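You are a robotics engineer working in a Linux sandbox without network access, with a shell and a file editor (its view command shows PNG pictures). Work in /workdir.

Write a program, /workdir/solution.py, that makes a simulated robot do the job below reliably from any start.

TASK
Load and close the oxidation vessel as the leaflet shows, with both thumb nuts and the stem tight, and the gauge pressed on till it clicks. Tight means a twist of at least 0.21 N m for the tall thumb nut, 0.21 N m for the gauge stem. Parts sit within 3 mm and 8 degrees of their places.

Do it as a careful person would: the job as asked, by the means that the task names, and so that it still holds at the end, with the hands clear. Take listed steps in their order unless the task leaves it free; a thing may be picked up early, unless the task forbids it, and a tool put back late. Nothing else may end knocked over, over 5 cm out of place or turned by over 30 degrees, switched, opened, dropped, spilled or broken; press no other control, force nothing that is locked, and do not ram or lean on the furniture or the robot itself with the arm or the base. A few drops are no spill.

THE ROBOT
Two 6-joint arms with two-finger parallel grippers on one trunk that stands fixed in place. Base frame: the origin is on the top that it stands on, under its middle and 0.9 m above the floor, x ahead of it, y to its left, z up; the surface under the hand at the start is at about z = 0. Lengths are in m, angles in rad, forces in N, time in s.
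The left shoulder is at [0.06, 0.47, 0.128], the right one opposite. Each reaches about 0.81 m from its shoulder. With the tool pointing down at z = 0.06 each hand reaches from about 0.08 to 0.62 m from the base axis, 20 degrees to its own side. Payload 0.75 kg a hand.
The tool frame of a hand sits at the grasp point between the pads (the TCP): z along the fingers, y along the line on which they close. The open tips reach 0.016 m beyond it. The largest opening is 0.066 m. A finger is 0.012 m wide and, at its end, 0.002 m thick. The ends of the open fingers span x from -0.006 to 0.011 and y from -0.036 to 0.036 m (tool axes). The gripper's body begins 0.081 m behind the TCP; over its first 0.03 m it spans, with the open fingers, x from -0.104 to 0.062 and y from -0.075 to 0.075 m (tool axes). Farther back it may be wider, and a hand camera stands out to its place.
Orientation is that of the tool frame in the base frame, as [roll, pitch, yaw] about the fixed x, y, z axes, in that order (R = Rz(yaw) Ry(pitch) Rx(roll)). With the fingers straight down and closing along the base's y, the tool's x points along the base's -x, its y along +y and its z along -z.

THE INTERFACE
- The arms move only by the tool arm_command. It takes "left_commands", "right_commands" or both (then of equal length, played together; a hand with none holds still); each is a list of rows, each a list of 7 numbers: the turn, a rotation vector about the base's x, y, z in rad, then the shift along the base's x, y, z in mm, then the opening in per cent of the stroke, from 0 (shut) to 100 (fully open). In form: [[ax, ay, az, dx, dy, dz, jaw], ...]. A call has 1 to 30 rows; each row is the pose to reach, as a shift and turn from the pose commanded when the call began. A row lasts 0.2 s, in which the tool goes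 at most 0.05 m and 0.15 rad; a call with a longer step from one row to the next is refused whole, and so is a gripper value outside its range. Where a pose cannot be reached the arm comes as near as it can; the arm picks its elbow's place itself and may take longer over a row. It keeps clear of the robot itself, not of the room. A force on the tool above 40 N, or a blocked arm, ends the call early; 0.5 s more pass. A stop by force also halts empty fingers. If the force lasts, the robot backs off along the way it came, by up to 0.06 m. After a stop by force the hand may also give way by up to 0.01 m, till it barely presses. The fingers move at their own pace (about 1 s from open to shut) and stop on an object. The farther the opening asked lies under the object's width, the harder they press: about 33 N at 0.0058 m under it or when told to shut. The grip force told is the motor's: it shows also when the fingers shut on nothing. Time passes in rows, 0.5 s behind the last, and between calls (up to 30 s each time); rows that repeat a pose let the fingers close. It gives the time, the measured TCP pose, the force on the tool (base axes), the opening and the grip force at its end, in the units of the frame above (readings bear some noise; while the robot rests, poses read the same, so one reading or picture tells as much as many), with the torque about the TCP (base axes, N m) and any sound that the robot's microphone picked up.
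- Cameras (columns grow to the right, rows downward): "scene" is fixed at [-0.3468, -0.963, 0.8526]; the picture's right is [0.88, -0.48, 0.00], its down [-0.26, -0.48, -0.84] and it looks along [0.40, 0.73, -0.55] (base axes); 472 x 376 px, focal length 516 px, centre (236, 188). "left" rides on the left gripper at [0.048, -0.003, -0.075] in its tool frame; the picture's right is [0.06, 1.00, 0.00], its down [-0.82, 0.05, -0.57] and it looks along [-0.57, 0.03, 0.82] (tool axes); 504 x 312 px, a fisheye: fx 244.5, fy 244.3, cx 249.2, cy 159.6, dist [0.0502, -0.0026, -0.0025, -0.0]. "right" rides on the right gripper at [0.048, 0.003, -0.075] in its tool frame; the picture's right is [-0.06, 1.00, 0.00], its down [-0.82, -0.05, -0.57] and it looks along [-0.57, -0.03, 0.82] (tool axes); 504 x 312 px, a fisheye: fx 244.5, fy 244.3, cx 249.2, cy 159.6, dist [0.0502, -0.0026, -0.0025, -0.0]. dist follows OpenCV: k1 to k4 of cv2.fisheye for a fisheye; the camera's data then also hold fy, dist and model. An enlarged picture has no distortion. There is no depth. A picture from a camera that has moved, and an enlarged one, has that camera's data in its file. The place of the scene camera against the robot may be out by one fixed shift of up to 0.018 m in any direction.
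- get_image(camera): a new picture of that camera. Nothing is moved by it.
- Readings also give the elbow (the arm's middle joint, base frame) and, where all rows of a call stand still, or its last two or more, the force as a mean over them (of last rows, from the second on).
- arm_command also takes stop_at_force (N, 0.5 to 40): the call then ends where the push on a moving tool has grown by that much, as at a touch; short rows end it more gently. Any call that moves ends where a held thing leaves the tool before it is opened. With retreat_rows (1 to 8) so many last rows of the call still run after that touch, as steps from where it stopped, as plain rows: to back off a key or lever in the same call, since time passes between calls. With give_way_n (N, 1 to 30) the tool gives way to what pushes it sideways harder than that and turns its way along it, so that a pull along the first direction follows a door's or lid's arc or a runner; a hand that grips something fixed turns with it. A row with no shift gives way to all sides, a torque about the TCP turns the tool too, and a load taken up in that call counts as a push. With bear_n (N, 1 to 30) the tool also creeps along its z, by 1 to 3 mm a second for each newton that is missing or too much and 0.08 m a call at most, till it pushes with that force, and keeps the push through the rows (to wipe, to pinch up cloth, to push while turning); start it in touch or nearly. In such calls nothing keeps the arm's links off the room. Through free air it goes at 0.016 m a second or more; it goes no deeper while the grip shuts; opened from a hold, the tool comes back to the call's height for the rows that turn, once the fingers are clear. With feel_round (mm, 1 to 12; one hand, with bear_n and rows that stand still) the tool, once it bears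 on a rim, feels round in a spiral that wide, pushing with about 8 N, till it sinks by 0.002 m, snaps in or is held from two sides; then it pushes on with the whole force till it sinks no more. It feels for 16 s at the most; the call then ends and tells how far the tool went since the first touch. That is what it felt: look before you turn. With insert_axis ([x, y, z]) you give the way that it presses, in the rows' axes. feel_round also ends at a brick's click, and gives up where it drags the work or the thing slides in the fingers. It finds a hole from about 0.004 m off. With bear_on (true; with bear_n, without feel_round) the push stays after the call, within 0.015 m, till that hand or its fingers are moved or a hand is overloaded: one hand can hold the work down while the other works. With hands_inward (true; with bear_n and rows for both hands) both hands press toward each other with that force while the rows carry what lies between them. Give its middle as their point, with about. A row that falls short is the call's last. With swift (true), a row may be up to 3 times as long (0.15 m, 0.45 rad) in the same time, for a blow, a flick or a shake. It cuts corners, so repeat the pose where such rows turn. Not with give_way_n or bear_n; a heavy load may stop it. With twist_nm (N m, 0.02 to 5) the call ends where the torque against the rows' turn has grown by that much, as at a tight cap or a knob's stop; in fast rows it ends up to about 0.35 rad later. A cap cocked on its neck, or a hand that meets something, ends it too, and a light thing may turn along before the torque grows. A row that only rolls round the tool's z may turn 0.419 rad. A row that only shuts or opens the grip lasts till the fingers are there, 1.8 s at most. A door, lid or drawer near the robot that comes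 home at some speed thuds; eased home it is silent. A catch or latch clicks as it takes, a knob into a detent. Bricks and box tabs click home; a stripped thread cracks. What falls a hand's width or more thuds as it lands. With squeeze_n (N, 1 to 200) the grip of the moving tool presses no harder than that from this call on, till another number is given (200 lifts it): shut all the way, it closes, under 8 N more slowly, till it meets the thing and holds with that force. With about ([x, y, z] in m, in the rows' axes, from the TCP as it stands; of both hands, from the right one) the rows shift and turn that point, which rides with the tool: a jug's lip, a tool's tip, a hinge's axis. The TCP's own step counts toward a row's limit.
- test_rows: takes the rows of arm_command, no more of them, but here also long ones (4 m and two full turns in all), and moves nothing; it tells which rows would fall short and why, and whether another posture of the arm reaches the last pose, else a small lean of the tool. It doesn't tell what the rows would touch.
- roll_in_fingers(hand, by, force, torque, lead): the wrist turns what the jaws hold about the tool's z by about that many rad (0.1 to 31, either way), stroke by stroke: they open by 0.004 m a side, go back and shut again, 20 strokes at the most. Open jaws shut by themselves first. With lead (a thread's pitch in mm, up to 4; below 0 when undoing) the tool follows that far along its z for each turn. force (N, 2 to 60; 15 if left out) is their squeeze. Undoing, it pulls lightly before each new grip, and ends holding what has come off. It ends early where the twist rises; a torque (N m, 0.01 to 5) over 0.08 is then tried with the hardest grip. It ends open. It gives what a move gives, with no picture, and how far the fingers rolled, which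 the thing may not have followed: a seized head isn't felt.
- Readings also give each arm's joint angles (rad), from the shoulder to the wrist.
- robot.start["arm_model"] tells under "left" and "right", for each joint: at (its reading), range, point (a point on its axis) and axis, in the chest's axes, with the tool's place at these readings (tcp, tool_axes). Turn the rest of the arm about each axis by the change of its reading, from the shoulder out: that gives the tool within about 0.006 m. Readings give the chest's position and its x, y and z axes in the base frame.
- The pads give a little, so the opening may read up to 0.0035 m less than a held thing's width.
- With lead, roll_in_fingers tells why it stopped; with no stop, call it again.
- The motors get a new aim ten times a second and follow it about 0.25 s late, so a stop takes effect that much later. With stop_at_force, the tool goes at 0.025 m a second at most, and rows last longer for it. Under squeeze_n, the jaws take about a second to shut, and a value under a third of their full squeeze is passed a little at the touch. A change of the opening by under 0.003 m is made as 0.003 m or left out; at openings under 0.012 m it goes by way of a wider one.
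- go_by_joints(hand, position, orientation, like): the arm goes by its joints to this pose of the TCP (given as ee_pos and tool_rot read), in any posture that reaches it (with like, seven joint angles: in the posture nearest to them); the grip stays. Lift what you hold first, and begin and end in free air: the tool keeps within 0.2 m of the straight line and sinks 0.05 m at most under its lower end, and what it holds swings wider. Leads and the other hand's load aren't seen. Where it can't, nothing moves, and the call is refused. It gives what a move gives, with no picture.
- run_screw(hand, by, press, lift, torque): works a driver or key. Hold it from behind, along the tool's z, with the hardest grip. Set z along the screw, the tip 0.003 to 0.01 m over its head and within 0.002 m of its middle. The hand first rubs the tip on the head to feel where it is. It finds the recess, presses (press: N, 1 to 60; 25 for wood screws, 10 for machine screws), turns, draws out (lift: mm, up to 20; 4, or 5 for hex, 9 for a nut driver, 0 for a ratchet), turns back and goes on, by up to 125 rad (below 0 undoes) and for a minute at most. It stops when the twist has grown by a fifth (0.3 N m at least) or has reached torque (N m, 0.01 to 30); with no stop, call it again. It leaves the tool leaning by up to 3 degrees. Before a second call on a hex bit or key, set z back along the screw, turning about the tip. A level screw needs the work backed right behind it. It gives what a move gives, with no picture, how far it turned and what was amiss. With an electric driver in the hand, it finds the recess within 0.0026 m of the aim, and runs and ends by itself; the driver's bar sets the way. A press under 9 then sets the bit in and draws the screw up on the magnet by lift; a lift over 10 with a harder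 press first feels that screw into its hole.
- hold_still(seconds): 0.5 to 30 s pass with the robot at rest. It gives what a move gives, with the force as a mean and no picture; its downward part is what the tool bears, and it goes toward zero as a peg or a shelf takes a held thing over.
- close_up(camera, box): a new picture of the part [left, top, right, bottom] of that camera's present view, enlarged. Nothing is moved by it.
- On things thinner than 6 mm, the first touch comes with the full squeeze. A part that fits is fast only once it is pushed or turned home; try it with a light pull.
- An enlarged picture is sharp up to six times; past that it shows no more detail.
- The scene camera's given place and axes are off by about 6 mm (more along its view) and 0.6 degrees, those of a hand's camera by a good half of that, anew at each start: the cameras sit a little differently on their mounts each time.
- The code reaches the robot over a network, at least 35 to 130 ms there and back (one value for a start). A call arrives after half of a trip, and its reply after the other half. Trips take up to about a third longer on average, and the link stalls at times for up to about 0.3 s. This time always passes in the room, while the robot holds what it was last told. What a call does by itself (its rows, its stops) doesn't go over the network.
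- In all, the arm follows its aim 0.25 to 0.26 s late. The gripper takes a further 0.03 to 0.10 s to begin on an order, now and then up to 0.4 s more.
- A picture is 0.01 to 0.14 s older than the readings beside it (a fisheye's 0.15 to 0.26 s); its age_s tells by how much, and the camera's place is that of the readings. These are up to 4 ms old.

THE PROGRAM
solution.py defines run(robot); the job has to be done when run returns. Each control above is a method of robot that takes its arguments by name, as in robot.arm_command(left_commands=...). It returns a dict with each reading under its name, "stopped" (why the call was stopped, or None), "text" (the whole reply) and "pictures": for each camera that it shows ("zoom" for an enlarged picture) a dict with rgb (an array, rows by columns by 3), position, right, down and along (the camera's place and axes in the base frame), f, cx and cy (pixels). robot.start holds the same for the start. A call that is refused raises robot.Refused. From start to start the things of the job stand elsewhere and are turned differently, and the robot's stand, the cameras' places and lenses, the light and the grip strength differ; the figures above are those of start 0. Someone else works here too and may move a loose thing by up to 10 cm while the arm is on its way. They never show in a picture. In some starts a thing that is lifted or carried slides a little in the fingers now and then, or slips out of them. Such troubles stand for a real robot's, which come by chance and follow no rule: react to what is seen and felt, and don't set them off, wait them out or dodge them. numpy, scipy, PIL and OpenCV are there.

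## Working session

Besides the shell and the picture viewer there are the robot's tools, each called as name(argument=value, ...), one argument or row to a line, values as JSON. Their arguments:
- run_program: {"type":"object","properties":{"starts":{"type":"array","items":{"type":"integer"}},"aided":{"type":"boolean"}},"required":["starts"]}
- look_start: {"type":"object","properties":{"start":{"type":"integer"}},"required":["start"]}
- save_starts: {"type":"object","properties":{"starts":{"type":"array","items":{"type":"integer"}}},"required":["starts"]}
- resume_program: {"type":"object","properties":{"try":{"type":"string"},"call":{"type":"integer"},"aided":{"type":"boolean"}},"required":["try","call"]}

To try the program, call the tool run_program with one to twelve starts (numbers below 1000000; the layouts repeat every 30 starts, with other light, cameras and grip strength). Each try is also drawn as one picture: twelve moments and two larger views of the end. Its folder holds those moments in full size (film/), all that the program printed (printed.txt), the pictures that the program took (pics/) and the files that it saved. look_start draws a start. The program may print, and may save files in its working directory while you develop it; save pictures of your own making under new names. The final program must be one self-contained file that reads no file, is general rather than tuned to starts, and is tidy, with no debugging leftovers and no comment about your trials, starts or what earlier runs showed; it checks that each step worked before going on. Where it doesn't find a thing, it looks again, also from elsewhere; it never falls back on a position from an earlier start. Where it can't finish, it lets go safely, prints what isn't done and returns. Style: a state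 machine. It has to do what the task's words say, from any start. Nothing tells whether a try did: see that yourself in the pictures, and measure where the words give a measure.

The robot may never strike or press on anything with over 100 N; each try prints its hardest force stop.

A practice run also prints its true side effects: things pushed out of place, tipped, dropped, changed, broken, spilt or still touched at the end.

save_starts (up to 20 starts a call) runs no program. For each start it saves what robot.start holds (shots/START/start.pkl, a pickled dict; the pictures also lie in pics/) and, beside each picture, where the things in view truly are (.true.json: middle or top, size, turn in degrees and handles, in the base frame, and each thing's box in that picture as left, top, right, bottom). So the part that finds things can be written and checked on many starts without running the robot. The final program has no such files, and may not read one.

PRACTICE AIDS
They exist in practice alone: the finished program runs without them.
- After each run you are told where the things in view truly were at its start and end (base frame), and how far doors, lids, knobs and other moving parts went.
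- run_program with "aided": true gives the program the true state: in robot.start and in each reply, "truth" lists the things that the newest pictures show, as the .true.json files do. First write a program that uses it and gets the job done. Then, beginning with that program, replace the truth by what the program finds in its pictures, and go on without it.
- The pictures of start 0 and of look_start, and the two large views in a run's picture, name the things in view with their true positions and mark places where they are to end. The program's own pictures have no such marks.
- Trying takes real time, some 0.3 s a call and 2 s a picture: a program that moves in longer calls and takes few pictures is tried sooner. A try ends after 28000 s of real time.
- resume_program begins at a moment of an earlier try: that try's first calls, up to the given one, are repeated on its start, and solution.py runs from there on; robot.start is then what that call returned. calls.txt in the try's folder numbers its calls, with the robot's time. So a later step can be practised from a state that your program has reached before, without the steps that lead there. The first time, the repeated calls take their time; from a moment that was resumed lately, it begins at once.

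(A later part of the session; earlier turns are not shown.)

run_program(
  starts=[7,8,12,13,14,15,16,17,18,19],
  aided=true,
)

```text
start 7: the program ran to its end; ended at 123 s after 56 calls; force stops 0; side effects: none; picture: runs/023_start7/film.png
truly, at the start (base frame, m): glass liner middle [0.54, 0.223, 0.042], turned -28.0 degrees; copper coil middle [0.346, 0.366, 0.037], turned 0.0 degrees; white liner cover middle [0.367, 0.28, 0.009], turned -92.0 degrees; hold-down spring middle [0.339, 0.194, 0.008], turned 78.0 degrees; black seal ring middle [0.191, 0.32, 0.018], turned -71.0 degrees; steel vessel head middle [0.336, -0.196, 0.025], turned 101.0 degrees; steel washer middle [0.213, 0.254, 0.017], turned -71.0 degrees; steel washer middle [0.23, 0.207, 0.017], turned -71.0 degrees; copper gasket middle [0.136, -0.121, 0.017], turned -113.0 degrees; tall thumb nut middle [0.356, -0.042, 0.012], turned -143.0 degrees; tall thumb nut middle [0.229, 0.085, 0.014], turned 153.0 degrees; gauge stem middle [0.415, 0.091, 0.012], turned -91.0 degrees; pressure gauge middle [0.066, -0.222, 0.02], turned 68.0 degrees; peg board middle [0.141, -0.11, 0.011], turned -113.0 degrees; rib board middle [0.21, 0.264, 0.008], turned -71.0 degrees; leaflet middle [0.664, -0.066, 0.133], turned -92.0 degrees
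truly, at the end (base frame, m): glass liner middle [0.54, 0.223, 0.042], turned -28.0 degrees; copper coil middle [0.346, 0.366, 0.037], turned 0.0 degrees; white liner cover middle [0.367, 0.28, 0.009], turned -92.0 degrees; hold-down spring middle [0.339, 0.194, 0.008], turned 78.0 degrees; black seal ring middle [0.191, 0.32, 0.018], turned -71.0 degrees; steel vessel head middle [0.336, -0.196, 0.025], turned 101.0 degrees; steel washer middle [0.213, 0.254, 0.017], turned -71.0 degrees; steel washer middle [0.23, 0.207, 0.017], turned -71.0 degrees; copper gasket middle [0.136, -0.121, 0.017], turned -113.0 degrees; tall thumb nut middle [0.356, -0.042, 0.012], turned -143.0 degrees; tall thumb nut middle [0.229, 0.085, 0.014], turned 153.0 degrees; gauge stem middle [0.415, 0.091, 0.012], turned -91.0 degrees; steel ball pot middle [0.357, -0.552, 0.016], turned -78.0 degrees; black ball cup middle [0.25, -0.55, 0.006], turned -90.0 degrees; bronze thrust disc middle [0.25, -0.65, 0.005], turned -90.0 degrees; rib board middle [0.21, 0.264, 0.008], turned -71.0 degrees
14 [0.3414 0.0715 0.    ]

start 8: the program ran to its end; ended at 112 s after 53 calls; force stops 0; side effects: none; picture: runs/023_start8/film.png
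truly, at the start (base frame, m): glass liner middle [0.266, 0.029, 0.042], turned -79.0 degrees; copper coil middle [0.489, 0.208, 0.037], turned 109.0 degrees; white liner cover middle [0.489, 0.09, 0.009], turned 90.0 degrees; hold-down spring middle [0.342, 0.22, 0.008], turned 24.0 degrees; black seal ring middle [0.169, 0.193, 0.018], turned -107.0 degrees; steel vessel head middle [0.414, -0.279, 0.025], turned -136.0 degrees; steel washer middle [0.148, 0.127, 0.017], turned -107.0 degrees; steel washer middle [0.133, 0.079, 0.017], turned -107.0 degrees; copper gasket middle [0.113, -0.151, 0.017], turned -76.0 degrees; tall thumb nut middle [0.377, 0.066, 0.012], turned -58.0 degrees; tall thumb nut middle [0.448, -0.082, 0.014], turned -25.0 degrees; gauge stem middle [0.382, -0.164, 0.012], turned 3.0 degrees; pressure gauge middle [0.283, -0.075, 0.02], turned 49.0 degrees; peg board middle [0.11, -0.139, 0.011], turned -76.0 degrees; leaflet middle [0.646, -0.175, 0.133], turned -82.0 degrees; rib board middle [0.151, 0.136, 0.008], turned -107.0 degrees
truly, at the end (base frame, m): glass liner middle [0.266, 0.029, 0.042], turned -79.0 degrees; copper coil middle [0.489, 0.208, 0.037], turned 109.0 degrees; white liner cover middle [0.489, 0.09, 0.009], turned 90.0 degrees; hold-down spring middle [0.342, 0.22, 0.008], turned 24.0 degrees; black seal ring middle [0.169, 0.193, 0.018], turned -107.0 degrees; steel vessel head middle [0.414, -0.279, 0.025], turned -136.0 degrees; steel washer middle [0.148, 0.127, 0.017], turned -107.0 degrees; steel washer middle [0.133, 0.079, 0.017], turned -107.0 degrees; copper gasket middle [0.113, -0.151, 0.017], turned -76.0 degrees; tall thumb nut middle [0.377, 0.066, 0.012], turned -58.0 degrees; tall thumb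 nut middle [0.448, -0.082, 0.014], turned -25.0 degrees; gauge stem middle [0.382, -0.164, 0.012], turned 3.0 degrees; pressure gauge middle [0.283, -0.075, 0.02], turned 49.0 degrees; steel ball pot middle [0.357, -0.652, 0.016], turned -78.0 degrees; black ball cup middle [0.25, -0.65, 0.006], turned -90.0 degrees; rib board middle [0.151, 0.136, 0.008], turned -107.0 degrees
17 [ 0.3436 -0.026   0.    ]

start 12: the program ran to its end; ended at 112 s after 53 calls; force stops 0; side effects: none; picture: runs/023_start12/film.png
truly, at the start (base frame, m): glass liner middle [0.234, 0.091, 0.042], turned 171.0 degrees; copper coil middle [0.487, 0.279, 0.037], turned -178.0 degrees; white liner cover middle [0.386, 0.034, 0.009], turned -170.0 degrees; hold-down spring middle [0.373, 0.19, 0.008], turned -20.0 degrees; black seal ring middle [0.095, 0.289, 0.018], turned -62.0 degrees; steel vessel head middle [0.372, -0.126, 0.025], turned -158.0 degrees; steel washer middle [0.128, 0.227, 0.017], turned -62.0 degrees; steel washer middle [0.151, 0.183, 0.017], turned -62.0 degrees; copper gasket middle [0.124, -0.199, 0.017], turned -112.0 degrees; tall thumb nut middle [0.16, 0.055, 0.012], turned 148.0 degrees; tall thumb nut middle [0.177, -0.018, 0.014], turned 158.0 degrees; gauge stem middle [0.328, 0.105, 0.012], turned -38.0 degrees; pressure gauge middle [0.39, -0.26, 0.02], turned -125.0 degrees; leaflet middle [0.591, -0.135, 0.133], turned -97.0 degrees; rib board middle [0.123, 0.236, 0.008], turned -62.0 degrees; peg board middle [0.129, -0.187, 0.011], turned -112.0 degrees
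truly, at the end (base frame, m): glass liner middle [0.234, 0.091, 0.042], turned 171.0 degrees; copper coil middle [0.487, 0.279, 0.037], turned -178.0 degrees; white liner cover middle [0.386, 0.034, 0.009], turned -170.0 degrees; hold-down spring middle [0.373, 0.19, 0.008], turned -20.0 degrees; black seal ring middle [0.095, 0.289, 0.018], turned -62.0 degrees; steel vessel head middle [0.372, -0.126, 0.025], turned -158.0 degrees; steel washer middle [0.128, 0.227, 0.017], turned -62.0 degrees; steel washer middle [0.151, 0.183, 0.017], turned -62.0 degrees; copper gasket middle [0.124, -0.199, 0.017], turned -112.0 degrees; tall thumb nut middle [0.16, 0.055, 0.012], turned 148.0 degrees; tall thumb nut middle [0.177, -0.018, 0.014], turned 158.0 degrees; gauge stem middle [0.328, 0.105, 0.012], turned -38.0 degrees; pressure gauge middle [0.39, -0.26, 0.02], turned -125.0 degrees; steel ball pot middle [0.307, -0.602, 0.016], turned -78.0 degrees; black ball cup middle [0.2, -0.6, 0.006], turned -90.0 degrees; rib board middle [0.123, 0.236, 0.008], turned -62.0 degrees
16 [0.291  0.0225 0.    ]

start 13: the program ran to its end; ended at 114 s after 53 calls; force stops 0; side effects: none; picture: runs/023_start13/film.png
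truly, at the start (base frame, m): glass liner middle [0.335, 0.248, 0.042], turned 68.0 degrees; copper coil middle [0.393, 0.095, 0.037], turned 149.0 degrees; white liner cover middle [0.345, -0.104, 0.009], turned 39.0 degrees; hold-down spring middle [0.016, 0.223, 0.008], turned 126.0 degrees; black seal ring middle [0.162, 0.316, 0.018], turned -61.0 degrees; steel vessel head middle [0.362, -0.272, 0.025], turned -85.0 degrees; steel washer middle [0.196, 0.255, 0.017], turned -61.0 degrees; steel washer middle [0.22, 0.211, 0.017], turned -61.0 degrees; copper gasket middle [0.145, -0.162, 0.017], turned -90.0 degrees; tall thumb nut middle [0.246, -0.047, 0.012], turned 42.0 degrees; tall thumb nut middle [0.313, 0.122, 0.014], turned -71.0 degrees; gauge stem middle [0.142, 0.018, 0.012], turned 172.0 degrees; pressure gauge middle [0.137, -0.3, 0.02], turned -72.0 degrees; leaflet middle [0.536, 0.038, 0.133], turned -90.0 degrees; peg board middle [0.145, -0.15, 0.011], turned -90.0 degrees; rib board middle [0.191, 0.264, 0.008], turned -61.0 degrees
truly, at the end (base frame, m): glass liner middle [0.335, 0.248, 0.042], turned 68.0 degrees; copper coil middle [0.393, 0.095, 0.037], turned 149.0 degrees; white liner cover middle [0.345, -0.104, 0.009], turned 39.0 degrees; hold-down spring middle [0.016, 0.223, 0.008], turned 126.0 degrees; black seal ring middle [0.162, 0.316, 0.018], turned -61.0 degrees; steel vessel head middle [0.362, -0.272, 0.025], turned -85.0 degrees; steel washer middle [0.196, 0.255, 0.017], turned -61.0 degrees; steel washer middle [0.22, 0.211, 0.017], turned -61.0 degrees; copper gasket middle [0.145, -0.162, 0.017], turned -90.0 degrees; tall thumb nut middle [0.246, -0.047, 0.012], turned 42.0 degrees; tall thumb nut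 middle [0.313, 0.122, 0.014], turned -71.0 degrees; gauge stem middle [0.142, 0.018, 0.012], turned 172.0 degrees; pressure gauge middle [0.137, -0.3, 0.02], turned -72.0 degrees; rib board middle [0.191, 0.264, 0.008], turned -61.0 degrees; steel ball pot middle [0.257, -0.552, 0.016], turned -78.0 degrees; black ball cup middle [0.15, -0.55, 0.006], turned -90.0 degrees
13 [0.2379 0.0711 0.    ]

start 14: the program ran to its end; ended at 113 s after 53 calls; force stops 0; side effects: none; picture: runs/023_start14/film.png
truly, at the start (base frame, m): glass liner middle [0.609, 0.18, 0.042], turned -3.0 degrees; copper coil middle [0.136, 0.297, 0.037], turned 163.0 degrees; white liner cover middle [0.527, 0.311, 0.009], turned -33.0 degrees; hold-down spring middle [0.491, -0.044, 0.008], turned 1.0 degrees; black seal ring middle [0.361, 0.19, 0.018], turned -128.0 degrees; steel vessel head middle [0.408, -0.188, 0.025], turned -104.0 degrees; steel washer middle [0.318, 0.135, 0.017], turned -128.0 degrees; steel washer middle [0.287, 0.095, 0.017], turned -128.0 degrees; copper gasket middle [0.157, -0.227, 0.017], turned -97.0 degrees; tall thumb nut middle [0.497, -0.286, 0.012], turned -87.0 degrees; tall thumb nut middle [0.434, -0.03, 0.014], turned -78.0 degrees; gauge stem middle [0.291, -0.104, 0.012], turned 99.0 degrees; pressure gauge middle [0.178, -0.158, 0.028], turned -9.0 degrees; rib board middle [0.324, 0.142, 0.008], turned -128.0 degrees; peg board middle [0.159, -0.215, 0.011], turned -97.0 degrees; leaflet middle [0.635, -0.085, 0.133], turned -91.0 degrees
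truly, at the end (base frame, m): glass liner middle [0.609, 0.18, 0.042], turned -3.0 degrees; copper coil middle [0.136, 0.297, 0.037], turned 163.0 degrees; white liner cover middle [0.527, 0.311, 0.009], turned -33.0 degrees; hold-down spring middle [0.491, -0.044, 0.008], turned 1.0 degrees; black seal ring middle [0.361, 0.19, 0.018], turned -128.0 degrees; steel vessel head middle [0.408, -0.188, 0.025], turned -104.0 degrees; steel washer middle [0.318, 0.135, 0.017], turned -128.0 degrees; steel washer middle [0.287, 0.095, 0.017], turned -128.0 degrees; copper gasket middle [0.157, -0.227, 0.017], turned -97.0 degrees; tall thumb nut middle [0.497, -0.286, 0.012], turned -87.0 degrees; tall thumb nut middle [0.434, -0.03, 0.014], turned -78.0 degrees; gauge stem middle [0.291, -0.104, 0.012], turned 99.0 degrees; pressure gauge middle [0.178, -0.158, 0.028], turned -9.0 degrees; steel ball pot middle [0.357, -0.652, 0.016], turned -78.0 degrees; rib board middle [0.324, 0.142, 0.008], turned -128.0 degrees; black ball cup middle [0.25, -0.65, 0.006], turned -90.0 degrees
14 [ 0.3324 -0.0285  0.    ]

start 15: the program ran to its end; ended at 112 s after 53 calls; force stops 0; side effects: none; picture: runs/023_start15/film.png
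truly, at the start (base frame, m): glass liner middle [0.54, 0.235, 0.042], turned 69.0 degrees; copper coil middle [0.211, 0.447, 0.037], turned -146.0 degrees; white liner cover middle [0.382, 0.357, 0.009], turned 137.0 degrees; hold-down spring middle [0.396, 0.107, 0.008], turned -173.0 degrees; black seal ring middle [0.262, 0.321, 0.018], turned -83.0 degrees; steel vessel head middle [0.331, -0.202, 0.025], turned -93.0 degrees; steel washer middle [0.271, 0.252, 0.017], turned -83.0 degrees; steel washer middle [0.277, 0.202, 0.017], turned -83.0 degrees; copper gasket middle [0.154, -0.151, 0.017], turned -113.0 degrees; tall thumb nut middle [0.172, -0.093, 0.02], turned -16.0 degrees; tall thumb nut middle [0.332, -0.071, 0.014], turned 95.0 degrees; gauge stem middle [0.424, -0.177, 0.012], turned 74.0 degrees; pressure gauge middle [0.473, -0.009, 0.02], turned 176.0 degrees; rib board middle [0.269, 0.262, 0.008], turned -83.0 degrees; peg board middle [0.159, -0.14, 0.011], turned -113.0 degrees; leaflet middle [0.649, -0.095, 0.133], turned -80.0 degrees
truly, at the end (base frame, m): glass liner middle [0.54, 0.235, 0.042], turned 69.0 degrees; copper coil middle [0.211, 0.447, 0.037], turned -146.0 degrees; white liner cover middle [0.382, 0.357, 0.009], turned 137.0 degrees; hold-down spring middle [0.396, 0.107, 0.008], turned -173.0 degrees; black seal ring middle [0.262, 0.321, 0.018], turned -83.0 degrees; steel vessel head middle [0.331, -0.202, 0.025], turned -93.0 degrees; steel washer middle [0.271, 0.252, 0.017], turned -83.0 degrees; steel washer middle [0.277, 0.202, 0.017], turned -83.0 degrees; copper gasket middle [0.154, -0.151, 0.017], turned -113.0 degrees; tall thumb nut middle [0.172, -0.093, 0.02], turned -16.0 degrees; tall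 thumb nut middle [0.332, -0.071, 0.014], turned 95.0 degrees; gauge stem middle [0.424, -0.177, 0.012], turned 74.0 degrees; pressure gauge middle [0.473, -0.009, 0.02], turned 176.0 degrees; steel ball pot middle [0.357, -0.552, 0.016], turned -78.0 degrees; black ball cup middle [0.25, -0.55, 0.006], turned -90.0 degrees; bronze thrust disc middle [0.25, -0.65, 0.005], turned -90.0 degrees
16 [0.3425 0.0718 0.    ]

start 16: the program ran to its end; ended at 110 s after 53 calls; force stops 0; side effects: none; picture: runs/023_start16/film.png
truly, at the start (base frame, m): glass liner middle [0.359, 0.121, 0.042], turned 174.0 degrees; copper coil middle [0.23, 0.238, 0.037], turned 85.0 degrees; white liner cover middle [0.348, 0.016, 0.009], turned 133.0 degrees; hold-down spring middle [0.219, -0.035, 0.008], turned 55.0 degrees; black seal ring middle [0.116, 0.145, 0.018], turned -93.0 degrees; steel vessel head middle [0.306, -0.263, 0.025], turned 86.0 degrees; steel washer middle [0.112, 0.075, 0.017], turned -93.0 degrees; steel washer middle [0.109, 0.025, 0.017], turned -93.0 degrees; copper gasket middle [0.191, -0.253, 0.017], turned -92.0 degrees; tall thumb nut middle [0.413, -0.074, 0.012], turned -84.0 degrees; tall thumb nut middle [0.174, -0.329, 0.02], turned -32.0 degrees; gauge stem middle [0.259, -0.412, 0.012], turned 156.0 degrees; pressure gauge middle [0.1, -0.223, 0.02], turned 30.0 degrees; peg board middle [0.191, -0.241, 0.011], turned -92.0 degrees; leaflet middle [0.575, -0.055, 0.133], turned -83.0 degrees; rib board middle [0.113, 0.085, 0.008], turned -93.0 degrees
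truly, at the end (base frame, m): glass liner middle [0.359, 0.121, 0.042], turned 174.0 degrees; copper coil middle [0.23, 0.238, 0.037], turned 85.0 degrees; white liner cover middle [0.348, 0.016, 0.009], turned 133.0 degrees; hold-down spring middle [0.219, -0.035, 0.008], turned 55.0 degrees; black seal ring middle [0.116, 0.145, 0.018], turned -93.0 degrees; steel vessel head middle [0.306, -0.263, 0.025], turned 86.0 degrees; steel washer middle [0.112, 0.075, 0.017], turned -93.0 degrees; steel washer middle [0.109, 0.025, 0.017], turned -93.0 degrees; copper gasket middle [0.191, -0.253, 0.017], turned -92.0 degrees; tall thumb nut middle [0.413, -0.074, 0.012], turned -84.0 degrees; tall thumb nut middle [0.174, -0.329, 0.02], turned -32.0 degrees; gauge stem middle [0.259, -0.412, 0.012], turned 156.0 degrees; pressure gauge middle [0.1, -0.223, 0.02], turned 30.0 degrees; rib board middle [0.113, 0.085, 0.008], turned -93.0 degrees; steel ball pot middle [0.307, -0.652, 0.016], turned -78.0 degrees; black ball cup middle [0.2, -0.65, 0.006], turned -90.0 degrees
15 [ 0.2852 -0.0306  0.    ]

start 17: the program ran to its end; ended at 113 s after 52 calls; force stops 0; side effects: none; picture: runs/023_start17/film.png
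truly, at the start (base frame, m): glass liner middle [0.357, 0.342, 0.042], turned 122.0 degrees; copper coil middle [0.212, 0.037, 0.037], turned -5.0 degrees; white liner cover middle [0.379, 0.134, 0.009], turned 145.0 degrees; hold-down spring middle [0.45, 0.152, 0.008], turned 33.0 degrees; black seal ring middle [0.246, 0.288, 0.018], turned -126.0 degrees; steel vessel head middle [0.337, -0.304, 0.025], turned -121.0 degrees; steel washer middle [0.205, 0.232, 0.017], turned -126.0 degrees; steel washer middle [0.176, 0.191, 0.017], turned -126.0 degrees; copper gasket middle [0.189, -0.201, 0.017], turned -84.0 degrees; tall thumb nut middle [0.074, -0.13, 0.012], turned 162.0 degrees; tall thumb nut middle [0.076, -0.299, 0.014], turned 65.0 degrees; gauge stem middle [0.337, -0.054, 0.012], turned 163.0 degrees; pressure gauge middle [0.278, -0.083, 0.02], turned 79.0 degrees; rib board middle [0.211, 0.24, 0.008], turned -126.0 degrees; peg board middle [0.188, -0.189, 0.011], turned -84.0 degrees; leaflet middle [0.571, -0.133, 0.133], turned -96.0 degrees
truly, at the end (base frame, m): glass liner middle [0.357, 0.342, 0.042], turned 122.0 degrees; copper coil middle [0.212, 0.037, 0.037], turned -5.0 degrees; white liner cover middle [0.379, 0.134, 0.009], turned 145.0 degrees; hold-down spring middle [0.45, 0.152, 0.008], turned 33.0 degrees; black seal ring middle [0.246, 0.288, 0.018], turned -126.0 degrees; steel vessel head middle [0.337, -0.304, 0.025], turned -121.0 degrees; steel washer middle [0.205, 0.232, 0.017], turned -126.0 degrees; steel washer middle [0.176, 0.191, 0.017], turned -126.0 degrees; copper gasket middle [0.189, -0.201, 0.017], turned -84.0 degrees; tall thumb nut middle [0.074, -0.13, 0.012], turned 162.0 degrees; tall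 thumb nut middle [0.076, -0.299, 0.014], turned 65.0 degrees; gauge stem middle [0.337, -0.054, 0.012], turned 163.0 degrees; pressure gauge middle [0.278, -0.083, 0.02], turned 79.0 degrees; steel ball pot middle [0.307, -0.602, 0.016], turned -78.0 degrees; black ball cup middle [0.2, -0.6, 0.006], turned -90.0 degrees; leaflet middle [0.571, -0.133, 0.133], turned -96.0 degrees
15 [0.2885 0.0243 0.    ]

start 18: the program ran to its end; ended at 110 s after 52 calls; force stops 0; side effects: none; picture: runs/023_start18/film.png
truly, at the start (base frame, m): glass liner middle [0.323, 0.198, 0.042], turned 58.0 degrees; copper coil middle [0.375, 0.352, 0.037], turned -168.0 degrees; white liner cover middle [0.398, 0.161, 0.009], turned -2.0 degrees; hold-down spring middle [0.186, 0.163, 0.008], turned -103.0 degrees; black seal ring middle [0.22, 0.446, 0.018], turned -101.0 degrees; steel vessel head middle [0.353, -0.063, 0.025], turned -39.0 degrees; steel washer middle [0.207, 0.377, 0.017], turned -101.0 degrees; steel washer middle [0.198, 0.328, 0.017], turned -101.0 degrees; copper gasket middle [0.205, -0.055, 0.017], turned -86.0 degrees; tall thumb nut middle [0.293, -0.108, 0.012], turned -149.0 degrees; tall thumb nut middle [0.392, 0.051, 0.012], turned -11.0 degrees; gauge stem middle [0.086, 0.059, 0.012], turned 117.0 degrees; pressure gauge middle [0.154, -0.246, 0.02], turned 84.0 degrees; steel ball pot middle [0.307, -0.502, 0.016], turned -78.0 degrees; black ball cup middle [0.2, -0.5, 0.006], turned -90.0 degrees; bronze thrust disc middle [0.2, -0.6, 0.005], turned -90.0 degrees
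truly, at the end (base frame, m): glass liner middle [0.323, 0.198, 0.042], turned 58.0 degrees; copper coil middle [0.375, 0.352, 0.037], turned -168.0 degrees; white liner cover middle [0.398, 0.161, 0.009], turned -2.0 degrees; hold-down spring middle [0.186, 0.163, 0.008], turned -103.0 degrees; black seal ring middle [0.22, 0.446, 0.018], turned -101.0 degrees; steel vessel head middle [0.353, -0.063, 0.025], turned -39.0 degrees; steel washer middle [0.207, 0.377, 0.017], turned -101.0 degrees; steel washer middle [0.198, 0.328, 0.017], turned -101.0 degrees; copper gasket middle [0.205, -0.055, 0.017], turned -86.0 degrees; tall thumb nut middle [0.293, -0.108, 0.012], turned -149.0 degrees; tall thumb nut middle [0.392, 0.051, 0.012], turned -11.0 degrees; gauge stem middle [0.086, 0.059, 0.012], turned 117.0 degrees; pressure gauge middle [0.154, -0.246, 0.02], turned 84.0 degrees; steel ball pot middle [0.307, -0.502, 0.016], turned -78.0 degrees; black ball cup middle [0.2, -0.5, 0.006], turned -90.0 degrees; bronze thrust disc middle [0.2, -0.6, 0.005], turned -90.0 degrees
17 [0.2903 0.1195 0.    ]

start 19: the program ran to its end; ended at 111 s after 53 calls; force stops 0; side effects: none; picture: runs/023_start19/film.png
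truly, at the start (base frame, m): glass liner middle [0.056, 0.31, 0.042], turned 33.0 degrees; copper coil middle [0.374, 0.498, 0.037], turned -2.0 degrees; white liner cover middle [0.255, 0.311, 0.009], turned 162.0 degrees; hold-down spring middle [0.319, 0.341, 0.008], turned 142.0 degrees; black seal ring middle [0.256, 0.538, 0.018], turned -102.0 degrees; steel vessel head middle [0.356, -0.01, 0.025], turned -126.0 degrees; steel washer middle [0.242, 0.47, 0.017], turned -102.0 degrees; steel washer middle [0.231, 0.421, 0.017], turned -102.0 degrees; copper gasket middle [0.154, 0.091, 0.017], turned -61.0 degrees; tall thumb nut middle [0.319, 0.135, 0.012], turned 48.0 degrees; tall thumb nut middle [0.392, 0.153, 0.014], turned 165.0 degrees; gauge stem middle [0.409, 0.248, 0.012], turned -62.0 degrees; pressure gauge middle [0.108, -0.064, 0.02], turned 144.0 degrees; steel ball pot middle [0.307, -0.402, 0.016], turned -78.0 degrees; bronze thrust disc middle [0.2, -0.5, 0.005], turned -90.0 degrees; rib board middle [0.244, 0.479, 0.008], turned -102.0 degrees
truly, at the end (base frame, m): glass liner middle [0.056, 0.31, 0.042], turned 33.0 degrees; copper coil middle [0.374, 0.498, 0.037], turned -2.0 degrees; white liner cover middle [0.255, 0.311, 0.009], turned 162.0 degrees; hold-down spring middle [0.319, 0.341, 0.008], turned 142.0 degrees; black seal ring middle [0.256, 0.538, 0.018], turned -102.0 degrees; steel vessel head middle [0.356, -0.01, 0.025], turned -126.0 degrees; steel washer middle [0.242, 0.47, 0.017], turned -102.0 degrees; steel washer middle [0.231, 0.421, 0.017], turned -102.0 degrees; copper gasket middle [0.154, 0.091, 0.017], turned -61.0 degrees; tall thumb nut middle [0.319, 0.135, 0.012], turned 48.0 degrees;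 tall thumb nut middle [0.392, 0.153, 0.014], turned 165.0 degrees; gauge stem middle [0.409, 0.248, 0.012], turned -62.0 degrees; pressure gauge middle [0.108, -0.064, 0.02], turned 144.0 degrees; steel ball pot middle [0.307, -0.402, 0.016], turned -78.0 degrees; bronze thrust disc middle [0.2, -0.5, 0.005], turned -90.0 degrees; black ball cup middle [0.2, -0.4, 0.006], turned -90.0 degrees
15 [0.2906 0.2231 0.    ]
```

run_program(
  starts=[20,21,22,23,24,25,26,27,28,29],
  aided=true,
)

```text
start 20: the program ran to its end; ended at 112 s after 53 calls; force stops 0; side effects: none; picture: runs/024_start20/film.png
truly, at the start (base frame, m): glass liner middle [0.253, 0.3, 0.042], turned 155.0 degrees; copper coil middle [0.426, -0.019, 0.037], turned 133.0 degrees; white liner cover middle [0.514, 0.078, 0.009], turned -141.0 degrees; hold-down spring middle [0.065, 0.168, 0.008], turned 178.0 degrees; black seal ring middle [0.22, 0.215, 0.018], turned -90.0 degrees; steel vessel head middle [0.423, -0.342, 0.025], turned 93.0 degrees; steel washer middle [0.221, 0.145, 0.017], turned -90.0 degrees; steel washer middle [0.221, 0.095, 0.017], turned -90.0 degrees; copper gasket middle [0.259, -0.308, 0.017], turned -89.0 degrees; tall thumb nut middle [0.246, -0.082, 0.012], turned -68.0 degrees; tall thumb nut middle [0.16, -0.327, 0.014], turned 169.0 degrees; gauge stem middle [0.342, -0.18, 0.012], turned -73.0 degrees; pressure gauge middle [0.157, -0.231, 0.02], turned -25.0 degrees; rib board middle [0.22, 0.155, 0.008], turned -90.0 degrees; leaflet middle [0.59, -0.218, 0.133], turned -87.0 degrees; peg board middle [0.259, -0.296, 0.011], turned -89.0 degrees
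truly, at the end (base frame, m): glass liner middle [0.253, 0.3, 0.042], turned 155.0 degrees; copper coil middle [0.426, -0.019, 0.037], turned 133.0 degrees; white liner cover middle [0.514, 0.078, 0.009], turned -141.0 degrees; hold-down spring middle [0.065, 0.168, 0.008], turned 178.0 degrees; black seal ring middle [0.22, 0.215, 0.018], turned -90.0 degrees; steel vessel head middle [0.423, -0.342, 0.025], turned 93.0 degrees; steel washer middle [0.221, 0.145, 0.017], turned -90.0 degrees; steel washer middle [0.221, 0.095, 0.017], turned -90.0 degrees; copper gasket middle [0.259, -0.308, 0.017], turned -89.0 degrees; tall thumb nut middle [0.246, -0.082, 0.012], turned -68.0 degrees; tall thumb nut middle [0.16, -0.327, 0.014], turned 169.0 degrees; gauge stem middle [0.342, -0.18, 0.012], turned -73.0 degrees; pressure gauge middle [0.157, -0.231, 0.02], turned -25.0 degrees; rib board middle [0.22, 0.155, 0.008], turned -90.0 degrees; steel ball pot middle [0.357, -0.652, 0.016], turned -78.0 degrees; peg board middle [0.259, -0.296, 0.011], turned -89.0 degrees
16 [ 0.3384 -0.0316  0.    ]

start 21: the program ran to its end; ended at 105 s after 53 calls; force stops 0; side effects: none; picture: runs/024_start21/film.png
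truly, at the start (base frame, m): glass liner middle [0.007, 0.097, 0.042], turned -63.0 degrees; copper coil middle [0.514, 0.293, 0.037], turned 156.0 degrees; white liner cover middle [0.419, 0.128, 0.009], turned -129.0 degrees; hold-down spring middle [0.121, 0.358, 0.008], turned 171.0 degrees; black seal ring middle [0.278, 0.258, 0.018], turned -84.0 degrees; steel vessel head middle [0.309, -0.339, 0.025], turned -72.0 degrees; steel washer middle [0.285, 0.188, 0.017], turned -84.0 degrees; steel washer middle [0.29, 0.138, 0.017], turned -84.0 degrees; copper gasket middle [0.111, -0.199, 0.017], turned -82.0 degrees; tall thumb nut middle [0.365, 0.059, 0.012], turned 106.0 degrees; tall thumb nut middle [0.356, -0.111, 0.014], turned -105.0 degrees; gauge stem middle [0.245, -0.041, 0.012], turned -1.0 degrees; pressure gauge middle [0.169, -0.346, 0.02], turned -177.0 degrees; rib board middle [0.284, 0.198, 0.008], turned -84.0 degrees; leaflet middle [0.589, -0.167, 0.133], turned -100.0 degrees; peg board middle [0.109, -0.187, 0.011], turned -82.0 degrees
truly, at the end (base frame, m): glass liner middle [0.007, 0.097, 0.042], turned -63.0 degrees; copper coil middle [0.514, 0.293, 0.037], turned 156.0 degrees; white liner cover middle [0.419, 0.128, 0.009], turned -129.0 degrees; hold-down spring middle [0.121, 0.358, 0.008], turned 171.0 degrees; black seal ring middle [0.278, 0.258, 0.018], turned -84.0 degrees; steel vessel head middle [0.309, -0.339, 0.025], turned -72.0 degrees; steel washer middle [0.285, 0.188, 0.017], turned -84.0 degrees; steel washer middle [0.29, 0.138, 0.017], turned -84.0 degrees; copper gasket middle [0.111, -0.199, 0.017], turned -82.0 degrees; tall thumb nut middle [0.365, 0.059, 0.012], turned 106.0 degrees; tall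 thumb nut middle [0.356, -0.111, 0.014], turned -105.0 degrees; gauge stem middle [0.245, -0.041, 0.012], turned -1.0 degrees; pressure gauge middle [0.169, -0.346, 0.02], turned -177.0 degrees; steel ball pot middle [0.307, -0.602, 0.016], turned -78.0 degrees; black ball cup middle [0.2, -0.6, 0.006], turned -90.0 degrees; rib board middle [0.284, 0.198, 0.008], turned -84.0 degrees
16 [0.2839 0.0225 0.    ]

start 22: the program ran to its end; ended at 107 s after 53 calls; force stops 0; side effects: none; picture: runs/024_start22/film.png
truly, at the start (base frame, m): glass liner middle [0.215, 0.177, 0.042], turned -14.0 degrees; copper coil middle [0.35, 0.207, 0.037], turned 171.0 degrees; white liner cover middle [0.467, 0.221, 0.009], turned -100.0 degrees; hold-down spring middle [0.405, 0.376, 0.008], turned 15.0 degrees; black seal ring middle [0.106, 0.256, 0.018], turned -92.0 degrees; steel vessel head middle [0.272, -0.1, 0.025], turned 143.0 degrees; steel washer middle [0.104, 0.186, 0.017], turned -92.0 degrees; steel washer middle [0.102, 0.136, 0.017], turned -92.0 degrees; copper gasket middle [0.106, -0.188, 0.017], turned -110.0 degrees; tall thumb nut middle [0.121, -0.242, 0.016], turned -30.0 degrees; tall thumb nut middle [0.099, -0.007, 0.012], turned 0.0 degrees; gauge stem middle [0.292, 0.021, 0.012], turned 62.0 degrees; pressure gauge middle [0.038, -0.271, 0.02], turned -176.0 degrees; leaflet middle [0.525, -0.075, 0.133], turned -86.0 degrees; peg board middle [0.11, -0.176, 0.011], turned -110.0 degrees; rib board middle [0.104, 0.196, 0.008], turned -92.0 degrees
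truly, at the end (base frame, m): glass liner middle [0.215, 0.177, 0.042], turned -14.0 degrees; copper coil middle [0.35, 0.207, 0.037], turned 171.0 degrees; white liner cover middle [0.467, 0.221, 0.009], turned -100.0 degrees; hold-down spring middle [0.405, 0.376, 0.008], turned 15.0 degrees; black seal ring middle [0.106, 0.256, 0.018], turned -92.0 degrees; steel vessel head middle [0.272, -0.1, 0.025], turned 143.0 degrees; steel washer middle [0.104, 0.186, 0.017], turned -92.0 degrees; steel washer middle [0.102, 0.136, 0.017], turned -92.0 degrees; copper gasket middle [0.106, -0.188, 0.017], turned -110.0 degrees; tall thumb nut middle [0.121, -0.242, 0.016], turned -30.0 degrees; tall thumb nut middle [0.099, -0.007, 0.012], turned 0.0 degrees; gauge stem middle [0.292, 0.021, 0.012], turned 62.0 degrees; pressure gauge middle [0.038, -0.271, 0.02], turned -176.0 degrees; steel ball pot middle [0.257, -0.552, 0.016], turned -78.0 degrees; black ball cup middle [0.15, -0.55, 0.006], turned -90.0 degrees; rib board middle [0.104, 0.196, 0.008], turned -92.0 degrees
14 [0.2524 0.0697 0.    ]

start 23: the program ran to its end; ended at 102 s after 53 calls; force stops 0; side effects: none; picture: runs/024_start23/film.png
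truly, at the start (base frame, m): glass liner middle [0.412, 0.205, 0.042], turned -156.0 degrees; copper coil middle [0.104, 0.327, 0.037], turned 171.0 degrees; white liner cover middle [0.291, 0.464, 0.009], turned 61.0 degrees; hold-down spring middle [0.498, 0.273, 0.008], turned -47.0 degrees; black seal ring middle [0.245, 0.34, 0.018], turned -90.0 degrees; steel vessel head middle [0.393, 0.004, 0.025], turned -131.0 degrees; steel washer middle [0.245, 0.27, 0.017], turned -90.0 degrees; steel washer middle [0.245, 0.22, 0.017], turned -90.0 degrees; copper gasket middle [0.173, -0.091, 0.017], turned -69.0 degrees; tall thumb nut middle [0.248, 0.083, 0.012], turned 73.0 degrees; tall thumb nut middle [0.126, 0.088, 0.014], turned 166.0 degrees; gauge stem middle [0.449, -0.143, 0.012], turned -133.0 degrees; pressure gauge middle [0.371, -0.196, 0.02], turned 105.0 degrees; rib board middle [0.245, 0.28, 0.008], turned -90.0 degrees; steel ball pot middle [0.357, -0.552, 0.016], turned -78.0 degrees; black ball cup middle [0.25, -0.55, 0.006], turned -90.0 degrees
truly, at the end (base frame, m): glass liner middle [0.412, 0.205, 0.042], turned -156.0 degrees; copper coil middle [0.104, 0.327, 0.037], turned 171.0 degrees; white liner cover middle [0.291, 0.464, 0.009], turned 61.0 degrees; hold-down spring middle [0.498, 0.273, 0.008], turned -47.0 degrees; black seal ring middle [0.245, 0.34, 0.018], turned -90.0 degrees; steel vessel head middle [0.393, 0.004, 0.025], turned -131.0 degrees; steel washer middle [0.245, 0.27, 0.017], turned -90.0 degrees; steel washer middle [0.245, 0.22, 0.017], turned -90.0 degrees; copper gasket middle [0.173, -0.091, 0.017], turned -69.0 degrees; tall thumb nut middle [0.248, 0.083, 0.012], turned 73.0 degrees; tall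 thumb nut middle [0.126, 0.088, 0.014], turned 166.0 degrees; gauge stem middle [0.449, -0.143, 0.012], turned -133.0 degrees; pressure gauge middle [0.371, -0.196, 0.02], turned 105.0 degrees; steel ball pot middle [0.357, -0.552, 0.016], turned -78.0 degrees; black ball cup middle [0.25, -0.55, 0.006], turned -90.0 degrees; bronze thrust disc middle [0.25, -0.65, 0.005], turned -90.0 degrees
16 [0.3381 0.0685 0.    ]

start 24: the program ran to its end; ended at 107 s after 52 calls; force stops 0; side effects: none; picture: runs/024_start24/film.png
truly, at the start (base frame, m): glass liner middle [0.498, 0.248, 0.042], turned 18.0 degrees; copper coil middle [0.211, 0.311, 0.037], turned -9.0 degrees; white liner cover middle [0.48, 0.032, 0.009], turned 29.0 degrees; hold-down spring middle [0.258, 0.015, 0.008], turned 6.0 degrees; black seal ring middle [0.163, 0.171, 0.018], turned -111.0 degrees; steel vessel head middle [0.146, -0.273, 0.025], turned 89.0 degrees; steel washer middle [0.138, 0.105, 0.017], turned -111.0 degrees; steel washer middle [0.121, 0.058, 0.017], turned -111.0 degrees; copper gasket middle [0.245, -0.262, 0.017], turned -90.0 degrees; tall thumb nut middle [0.341, -0.256, 0.012], turned 29.0 degrees; tall thumb nut middle [0.343, -0.384, 0.014], turned -48.0 degrees; gauge stem middle [0.42, -0.145, 0.012], turned 111.0 degrees; pressure gauge middle [0.44, -0.053, 0.02], turned 153.0 degrees; peg board middle [0.245, -0.25, 0.011], turned -90.0 degrees; rib board middle [0.142, 0.115, 0.008], turned -111.0 degrees; leaflet middle [0.661, -0.174, 0.133], turned -93.0 degrees
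truly, at the end (base frame, m): glass liner middle [0.498, 0.248, 0.042], turned 18.0 degrees; copper coil middle [0.211, 0.311, 0.037], turned -9.0 degrees; white liner cover middle [0.48, 0.032, 0.009], turned 29.0 degrees; hold-down spring middle [0.258, 0.015, 0.008], turned 6.0 degrees; black seal ring middle [0.163, 0.171, 0.018], turned -111.0 degrees; steel vessel head middle [0.146, -0.273, 0.025], turned 89.0 degrees; steel washer middle [0.138, 0.105, 0.017], turned -111.0 degrees; steel washer middle [0.121, 0.058, 0.017], turned -111.0 degrees; copper gasket middle [0.245, -0.262, 0.017], turned -90.0 degrees; tall thumb nut middle [0.341, -0.256, 0.012], turned 29.0 degrees; tall thumb nut middle [0.343, -0.384, 0.014], turned -48.0 degrees; gauge stem middle [0.42, -0.145, 0.012], turned 111.0 degrees; pressure gauge middle [0.44, -0.053, 0.02], turned 153.0 degrees; steel ball pot middle [0.357, -0.652, 0.016], turned -78.0 degrees; black ball cup middle [0.25, -0.65, 0.006], turned -90.0 degrees; rib board middle [0.142, 0.115, 0.008], turned -111.0 degrees
16 [ 0.3396 -0.0319  0.    ]

start 25: the program ran to its end; ended at 110 s after 53 calls; force stops 0; side effects: none; picture: runs/024_start25/film.png
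truly, at the start (base frame, m): glass liner middle [0.356, 0.15, 0.042], turned 162.0 degrees; copper coil middle [0.378, 0.082, 0.037], turned 171.0 degrees; white liner cover middle [0.198, 0.062, 0.009], turned -28.0 degrees; hold-down spring middle [0.141, 0.296, 0.008], turned 83.0 degrees; black seal ring middle [0.254, 0.283, 0.018], turned -94.0 degrees; steel vessel head middle [0.393, -0.215, 0.025], turned -86.0 degrees; steel washer middle [0.249, 0.213, 0.017], turned -94.0 degrees; steel washer middle [0.245, 0.163, 0.017], turned -94.0 degrees; copper gasket middle [0.222, -0.189, 0.017], turned -94.0 degrees; tall thumb nut middle [0.186, -0.253, 0.016], turned 176.0 degrees; tall thumb nut middle [0.128, -0.124, 0.014], turned 149.0 degrees; gauge stem middle [0.328, -0.035, 0.012], turned -154.0 degrees; pressure gauge middle [0.216, -0.351, 0.02], turned 90.0 degrees; rib board middle [0.249, 0.223, 0.008], turned -94.0 degrees; peg board middle [0.223, -0.177, 0.011], turned -94.0 degrees; leaflet middle [0.587, -0.144, 0.133], turned -96.0 degrees
truly, at the end (base frame, m): glass liner middle [0.356, 0.15, 0.042], turned 162.0 degrees; copper coil middle [0.378, 0.082, 0.037], turned 171.0 degrees; white liner cover middle [0.198, 0.062, 0.009], turned -28.0 degrees; hold-down spring middle [0.141, 0.296, 0.008], turned 83.0 degrees; black seal ring middle [0.254, 0.283, 0.018], turned -94.0 degrees; steel vessel head middle [0.393, -0.215, 0.025], turned -86.0 degrees; steel washer middle [0.249, 0.213, 0.017], turned -94.0 degrees; steel washer middle [0.245, 0.163, 0.017], turned -94.0 degrees; copper gasket middle [0.222, -0.189, 0.017], turned -94.0 degrees; tall thumb nut middle [0.186, -0.253, 0.016], turned 176.0 degrees; tall thumb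 nut middle [0.128, -0.124, 0.014], turned 149.0 degrees; gauge stem middle [0.328, -0.035, 0.012], turned -154.0 degrees; pressure gauge middle [0.216, -0.351, 0.02], turned 90.0 degrees; steel ball pot middle [0.307, -0.602, 0.016], turned -78.0 degrees; black ball cup middle [0.2, -0.6, 0.006], turned -90.0 degrees; rib board middle [0.249, 0.223, 0.008], turned -94.0 degrees
15 [0.2936 0.0251 0.    ]

start 26: the program ran to its end; ended at 105 s after 53 calls; force stops 0; side effects: none; picture: runs/024_start26/film.png
truly, at the start (base frame, m): glass liner middle [0.233, -0.099, 0.042], turned -42.0 degrees; copper coil middle [0.346, 0.077, 0.037], turned -101.0 degrees; white liner cover middle [0.338, -0.001, 0.009], turned -154.0 degrees; hold-down spring middle [0.298, 0.218, 0.008], turned 157.0 degrees; black seal ring middle [0.174, 0.199, 0.018], turned -99.0 degrees; steel vessel head middle [-0.002, -0.22, 0.025], turned -89.0 degrees; steel washer middle [0.164, 0.13, 0.017], turned -99.0 degrees; steel washer middle [0.156, 0.081, 0.017], turned -99.0 degrees; copper gasket middle [0.115, -0.197, 0.017], turned -110.0 degrees; tall thumb nut middle [0.166, -0.062, 0.012], turned 79.0 degrees; tall thumb nut middle [0.148, -0.351, 0.014], turned -72.0 degrees; gauge stem middle [0.293, -0.274, 0.012], turned -7.0 degrees; pressure gauge middle [0.283, -0.197, 0.02], turned -170.0 degrees; leaflet middle [0.544, -0.156, 0.133], turned -101.0 degrees; rib board middle [0.165, 0.14, 0.008], turned -99.0 degrees; peg board middle [0.119, -0.186, 0.011], turned -110.0 degrees
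truly, at the end (base frame, m): glass liner middle [0.233, -0.099, 0.042], turned -42.0 degrees; copper coil middle [0.346, 0.077, 0.037], turned -101.0 degrees; white liner cover middle [0.338, -0.001, 0.009], turned -154.0 degrees; hold-down spring middle [0.298, 0.218, 0.008], turned 157.0 degrees; black seal ring middle [0.174, 0.199, 0.018], turned -99.0 degrees; steel vessel head middle [-0.002, -0.22, 0.025], turned -89.0 degrees; steel washer middle [0.164, 0.13, 0.017], turned -99.0 degrees; steel washer middle [0.156, 0.081, 0.017], turned -99.0 degrees; copper gasket middle [0.115, -0.197, 0.017], turned -110.0 degrees; tall thumb nut middle [0.166, -0.062, 0.012], turned 79.0 degrees; tall thumb nut middle [0.148, -0.351, 0.014], turned -72.0 degrees; gauge stem middle [0.293, -0.274, 0.012], turned -7.0 degrees; pressure gauge middle [0.283, -0.197, 0.02], turned -170.0 degrees; steel ball pot middle [0.257, -0.602, 0.016], turned -78.0 degrees; black ball cup middle [0.15, -0.6, 0.006], turned -90.0 degrees; rib board middle [0.165, 0.14, 0.008], turned -99.0 degrees
14 [0.2393 0.0218 0.    ]

start 27: the program ran to its end; ended at 109 s after 53 calls; force stops 0; side effects: none; picture: runs/024_start27/film.png
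truly, at the start (base frame, m): glass liner middle [0.383, -0.01, 0.042], turned 116.0 degrees; copper coil middle [0.312, 0.354, 0.037], turned -85.0 degrees; white liner cover middle [0.369, 0.28, 0.009], turned 111.0 degrees; hold-down spring middle [0.08, 0.298, 0.008], turned -52.0 degrees; black seal ring middle [0.235, 0.264, 0.018], turned -105.0 degrees; steel vessel head middle [0.439, -0.293, 0.025], turned -55.0 degrees; steel washer middle [0.218, 0.196, 0.017], turned -105.0 degrees; steel washer middle [0.205, 0.148, 0.017], turned -105.0 degrees; copper gasket middle [0.13, -0.078, 0.017], turned -74.0 degrees; tall thumb nut middle [0.41, 0.147, 0.012], turned 77.0 degrees; tall thumb nut middle [0.321, 0.164, 0.014], turned -24.0 degrees; gauge stem middle [0.246, 0.058, 0.012], turned 174.0 degrees; pressure gauge middle [0.117, -0.197, 0.02], turned 178.0 degrees; peg board middle [0.127, -0.067, 0.011], turned -74.0 degrees; rib board middle [0.22, 0.206, 0.008], turned -105.0 degrees; leaflet middle [0.65, 0.081, 0.133], turned -70.0 degrees
truly, at the end (base frame, m): glass liner middle [0.383, -0.01, 0.042], turned 116.0 degrees; copper coil middle [0.312, 0.354, 0.037], turned -85.0 degrees; white liner cover middle [0.369, 0.28, 0.009], turned 111.0 degrees; hold-down spring middle [0.08, 0.298, 0.008], turned -52.0 degrees; black seal ring middle [0.235, 0.264, 0.018], turned -105.0 degrees; steel vessel head middle [0.439, -0.293, 0.025], turned -55.0 degrees; steel washer middle [0.218, 0.196, 0.017], turned -105.0 degrees; steel washer middle [0.205, 0.148, 0.017], turned -105.0 degrees; copper gasket middle [0.13, -0.078, 0.017], turned -74.0 degrees; tall thumb nut middle [0.41, 0.147, 0.012], turned 77.0 degrees; tall thumb nut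 middle [0.321, 0.164, 0.014], turned -24.0 degrees; gauge stem middle [0.246, 0.058, 0.012], turned 174.0 degrees; pressure gauge middle [0.117, -0.197, 0.02], turned 178.0 degrees; steel ball pot middle [0.357, -0.552, 0.016], turned -78.0 degrees; black ball cup middle [0.25, -0.55, 0.006], turned -90.0 degrees; leaflet middle [0.65, 0.081, 0.133], turned -70.0 degrees
16 [0.3452 0.0672 0.    ]

start 28: the program ran to its end; ended at 109 s after 53 calls; force stops 0; side effects: none; picture: runs/024_start28/film.png
truly, at the start (base frame, m): glass liner middle [0.426, 0.132, 0.042], turned -109.0 degrees; copper coil middle [0.333, -0.091, 0.037], turned 143.0 degrees; white liner cover middle [0.053, 0.12, 0.009], turned -60.0 degrees; hold-down spring middle [0.308, 0.293, 0.008], turned -175.0 degrees; black seal ring middle [0.268, 0.219, 0.018], turned -113.0 degrees; steel vessel head middle [0.295, -0.23, 0.025], turned 97.0 degrees; steel washer middle [0.241, 0.155, 0.017], turned -113.0 degrees; steel washer middle [0.221, 0.109, 0.017], turned -113.0 degrees; copper gasket middle [0.132, -0.097, 0.017], turned -75.0 degrees; tall thumb nut middle [0.412, -0.135, 0.012], turned 25.0 degrees; tall thumb nut middle [0.128, -0.176, 0.02], turned 67.0 degrees; gauge stem middle [0.397, 0.208, 0.012], turned -42.0 degrees; pressure gauge middle [0.103, -0.302, 0.02], turned 12.0 degrees; rib board middle [0.245, 0.164, 0.008], turned -113.0 degrees; leaflet middle [0.613, -0.049, 0.133], turned -79.0 degrees; peg board middle [0.129, -0.086, 0.011], turned -75.0 degrees
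truly, at the end (base frame, m): glass liner middle [0.426, 0.132, 0.042], turned -109.0 degrees; copper coil middle [0.333, -0.091, 0.037], turned 143.0 degrees; white liner cover middle [0.053, 0.12, 0.009], turned -60.0 degrees; hold-down spring middle [0.308, 0.293, 0.008], turned -175.0 degrees; black seal ring middle [0.268, 0.219, 0.018], turned -113.0 degrees; steel vessel head middle [0.295, -0.23, 0.025], turned 97.0 degrees; steel washer middle [0.241, 0.155, 0.017], turned -113.0 degrees; steel washer middle [0.221, 0.109, 0.017], turned -113.0 degrees; copper gasket middle [0.132, -0.097, 0.017], turned -75.0 degrees; tall thumb nut middle [0.412, -0.135, 0.012], turned 25.0 degrees; tall thumb nut middle [0.128, -0.176, 0.02], turned 67.0 degrees; gauge stem middle [0.397, 0.208, 0.012], turned -42.0 degrees; pressure gauge middle [0.103, -0.302, 0.02], turned 12.0 degrees; steel ball pot middle [0.307, -0.602, 0.016], turned -78.0 degrees; black ball cup middle [0.2, -0.6, 0.006], turned -90.0 degrees; rib board middle [0.245, 0.164, 0.008], turned -113.0 degrees
14 [0.2782 0.0199 0.    ]

start 29: the program ran to its end; ended at 108 s after 53 calls; force stops 0; side effects: none; picture: runs/024_start29/film.png
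truly, at the start (base frame, m): glass liner middle [0.506, 0.263, 0.042], turned 75.0 degrees; copper coil middle [0.021, 0.152, 0.037], turned 11.0 degrees; white liner cover middle [0.418, 0.075, 0.009], turned 113.0 degrees; hold-down spring middle [0.356, 0.354, 0.008], turned 138.0 degrees; black seal ring middle [0.184, 0.202, 0.018], turned -113.0 degrees; steel vessel head middle [0.362, -0.243, 0.025], turned -125.0 degrees; steel washer middle [0.158, 0.138, 0.017], turned -113.0 degrees; steel washer middle [0.138, 0.092, 0.017], turned -113.0 degrees; copper gasket middle [0.245, -0.144, 0.017], turned -92.0 degrees; tall thumb nut middle [0.433, 0.211, 0.012], turned 37.0 degrees; tall thumb nut middle [0.344, 0.16, 0.014], turned -18.0 degrees; gauge stem middle [0.378, -0.073, 0.012], turned 171.0 degrees; pressure gauge middle [0.158, -0.256, 0.02], turned 56.0 degrees; peg board middle [0.245, -0.132, 0.011], turned -92.0 degrees; rib board middle [0.161, 0.147, 0.008], turned -113.0 degrees; leaflet middle [0.626, -0.049, 0.133], turned -74.0 degrees
truly, at the end (base frame, m): glass liner middle [0.506, 0.263, 0.042], turned 75.0 degrees; copper coil middle [0.021, 0.152, 0.037], turned 11.0 degrees; white liner cover middle [0.418, 0.075, 0.009], turned 113.0 degrees; hold-down spring middle [0.356, 0.354, 0.008], turned 138.0 degrees; black seal ring middle [0.184, 0.202, 0.018], turned -113.0 degrees; steel vessel head middle [0.362, -0.243, 0.025], turned -125.0 degrees; steel washer middle [0.158, 0.138, 0.017], turned -113.0 degrees; steel washer middle [0.138, 0.092, 0.017], turned -113.0 degrees; copper gasket middle [0.245, -0.144, 0.017], turned -92.0 degrees; tall thumb nut middle [0.433, 0.211, 0.012], turned 37.0 degrees; tall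 thumb nut middle [0.344, 0.16, 0.014], turned -18.0 degrees; gauge stem middle [0.378, -0.073, 0.012], turned 171.0 degrees; pressure gauge middle [0.158, -0.256, 0.02], turned 56.0 degrees; steel ball pot middle [0.357, -0.552, 0.016], turned -78.0 degrees; black ball cup middle [0.25, -0.55, 0.006], turned -90.0 degrees; rib board middle [0.161, 0.147, 0.008], turned -113.0 degrees
16 [0.3414 0.0702 0.    ]
```

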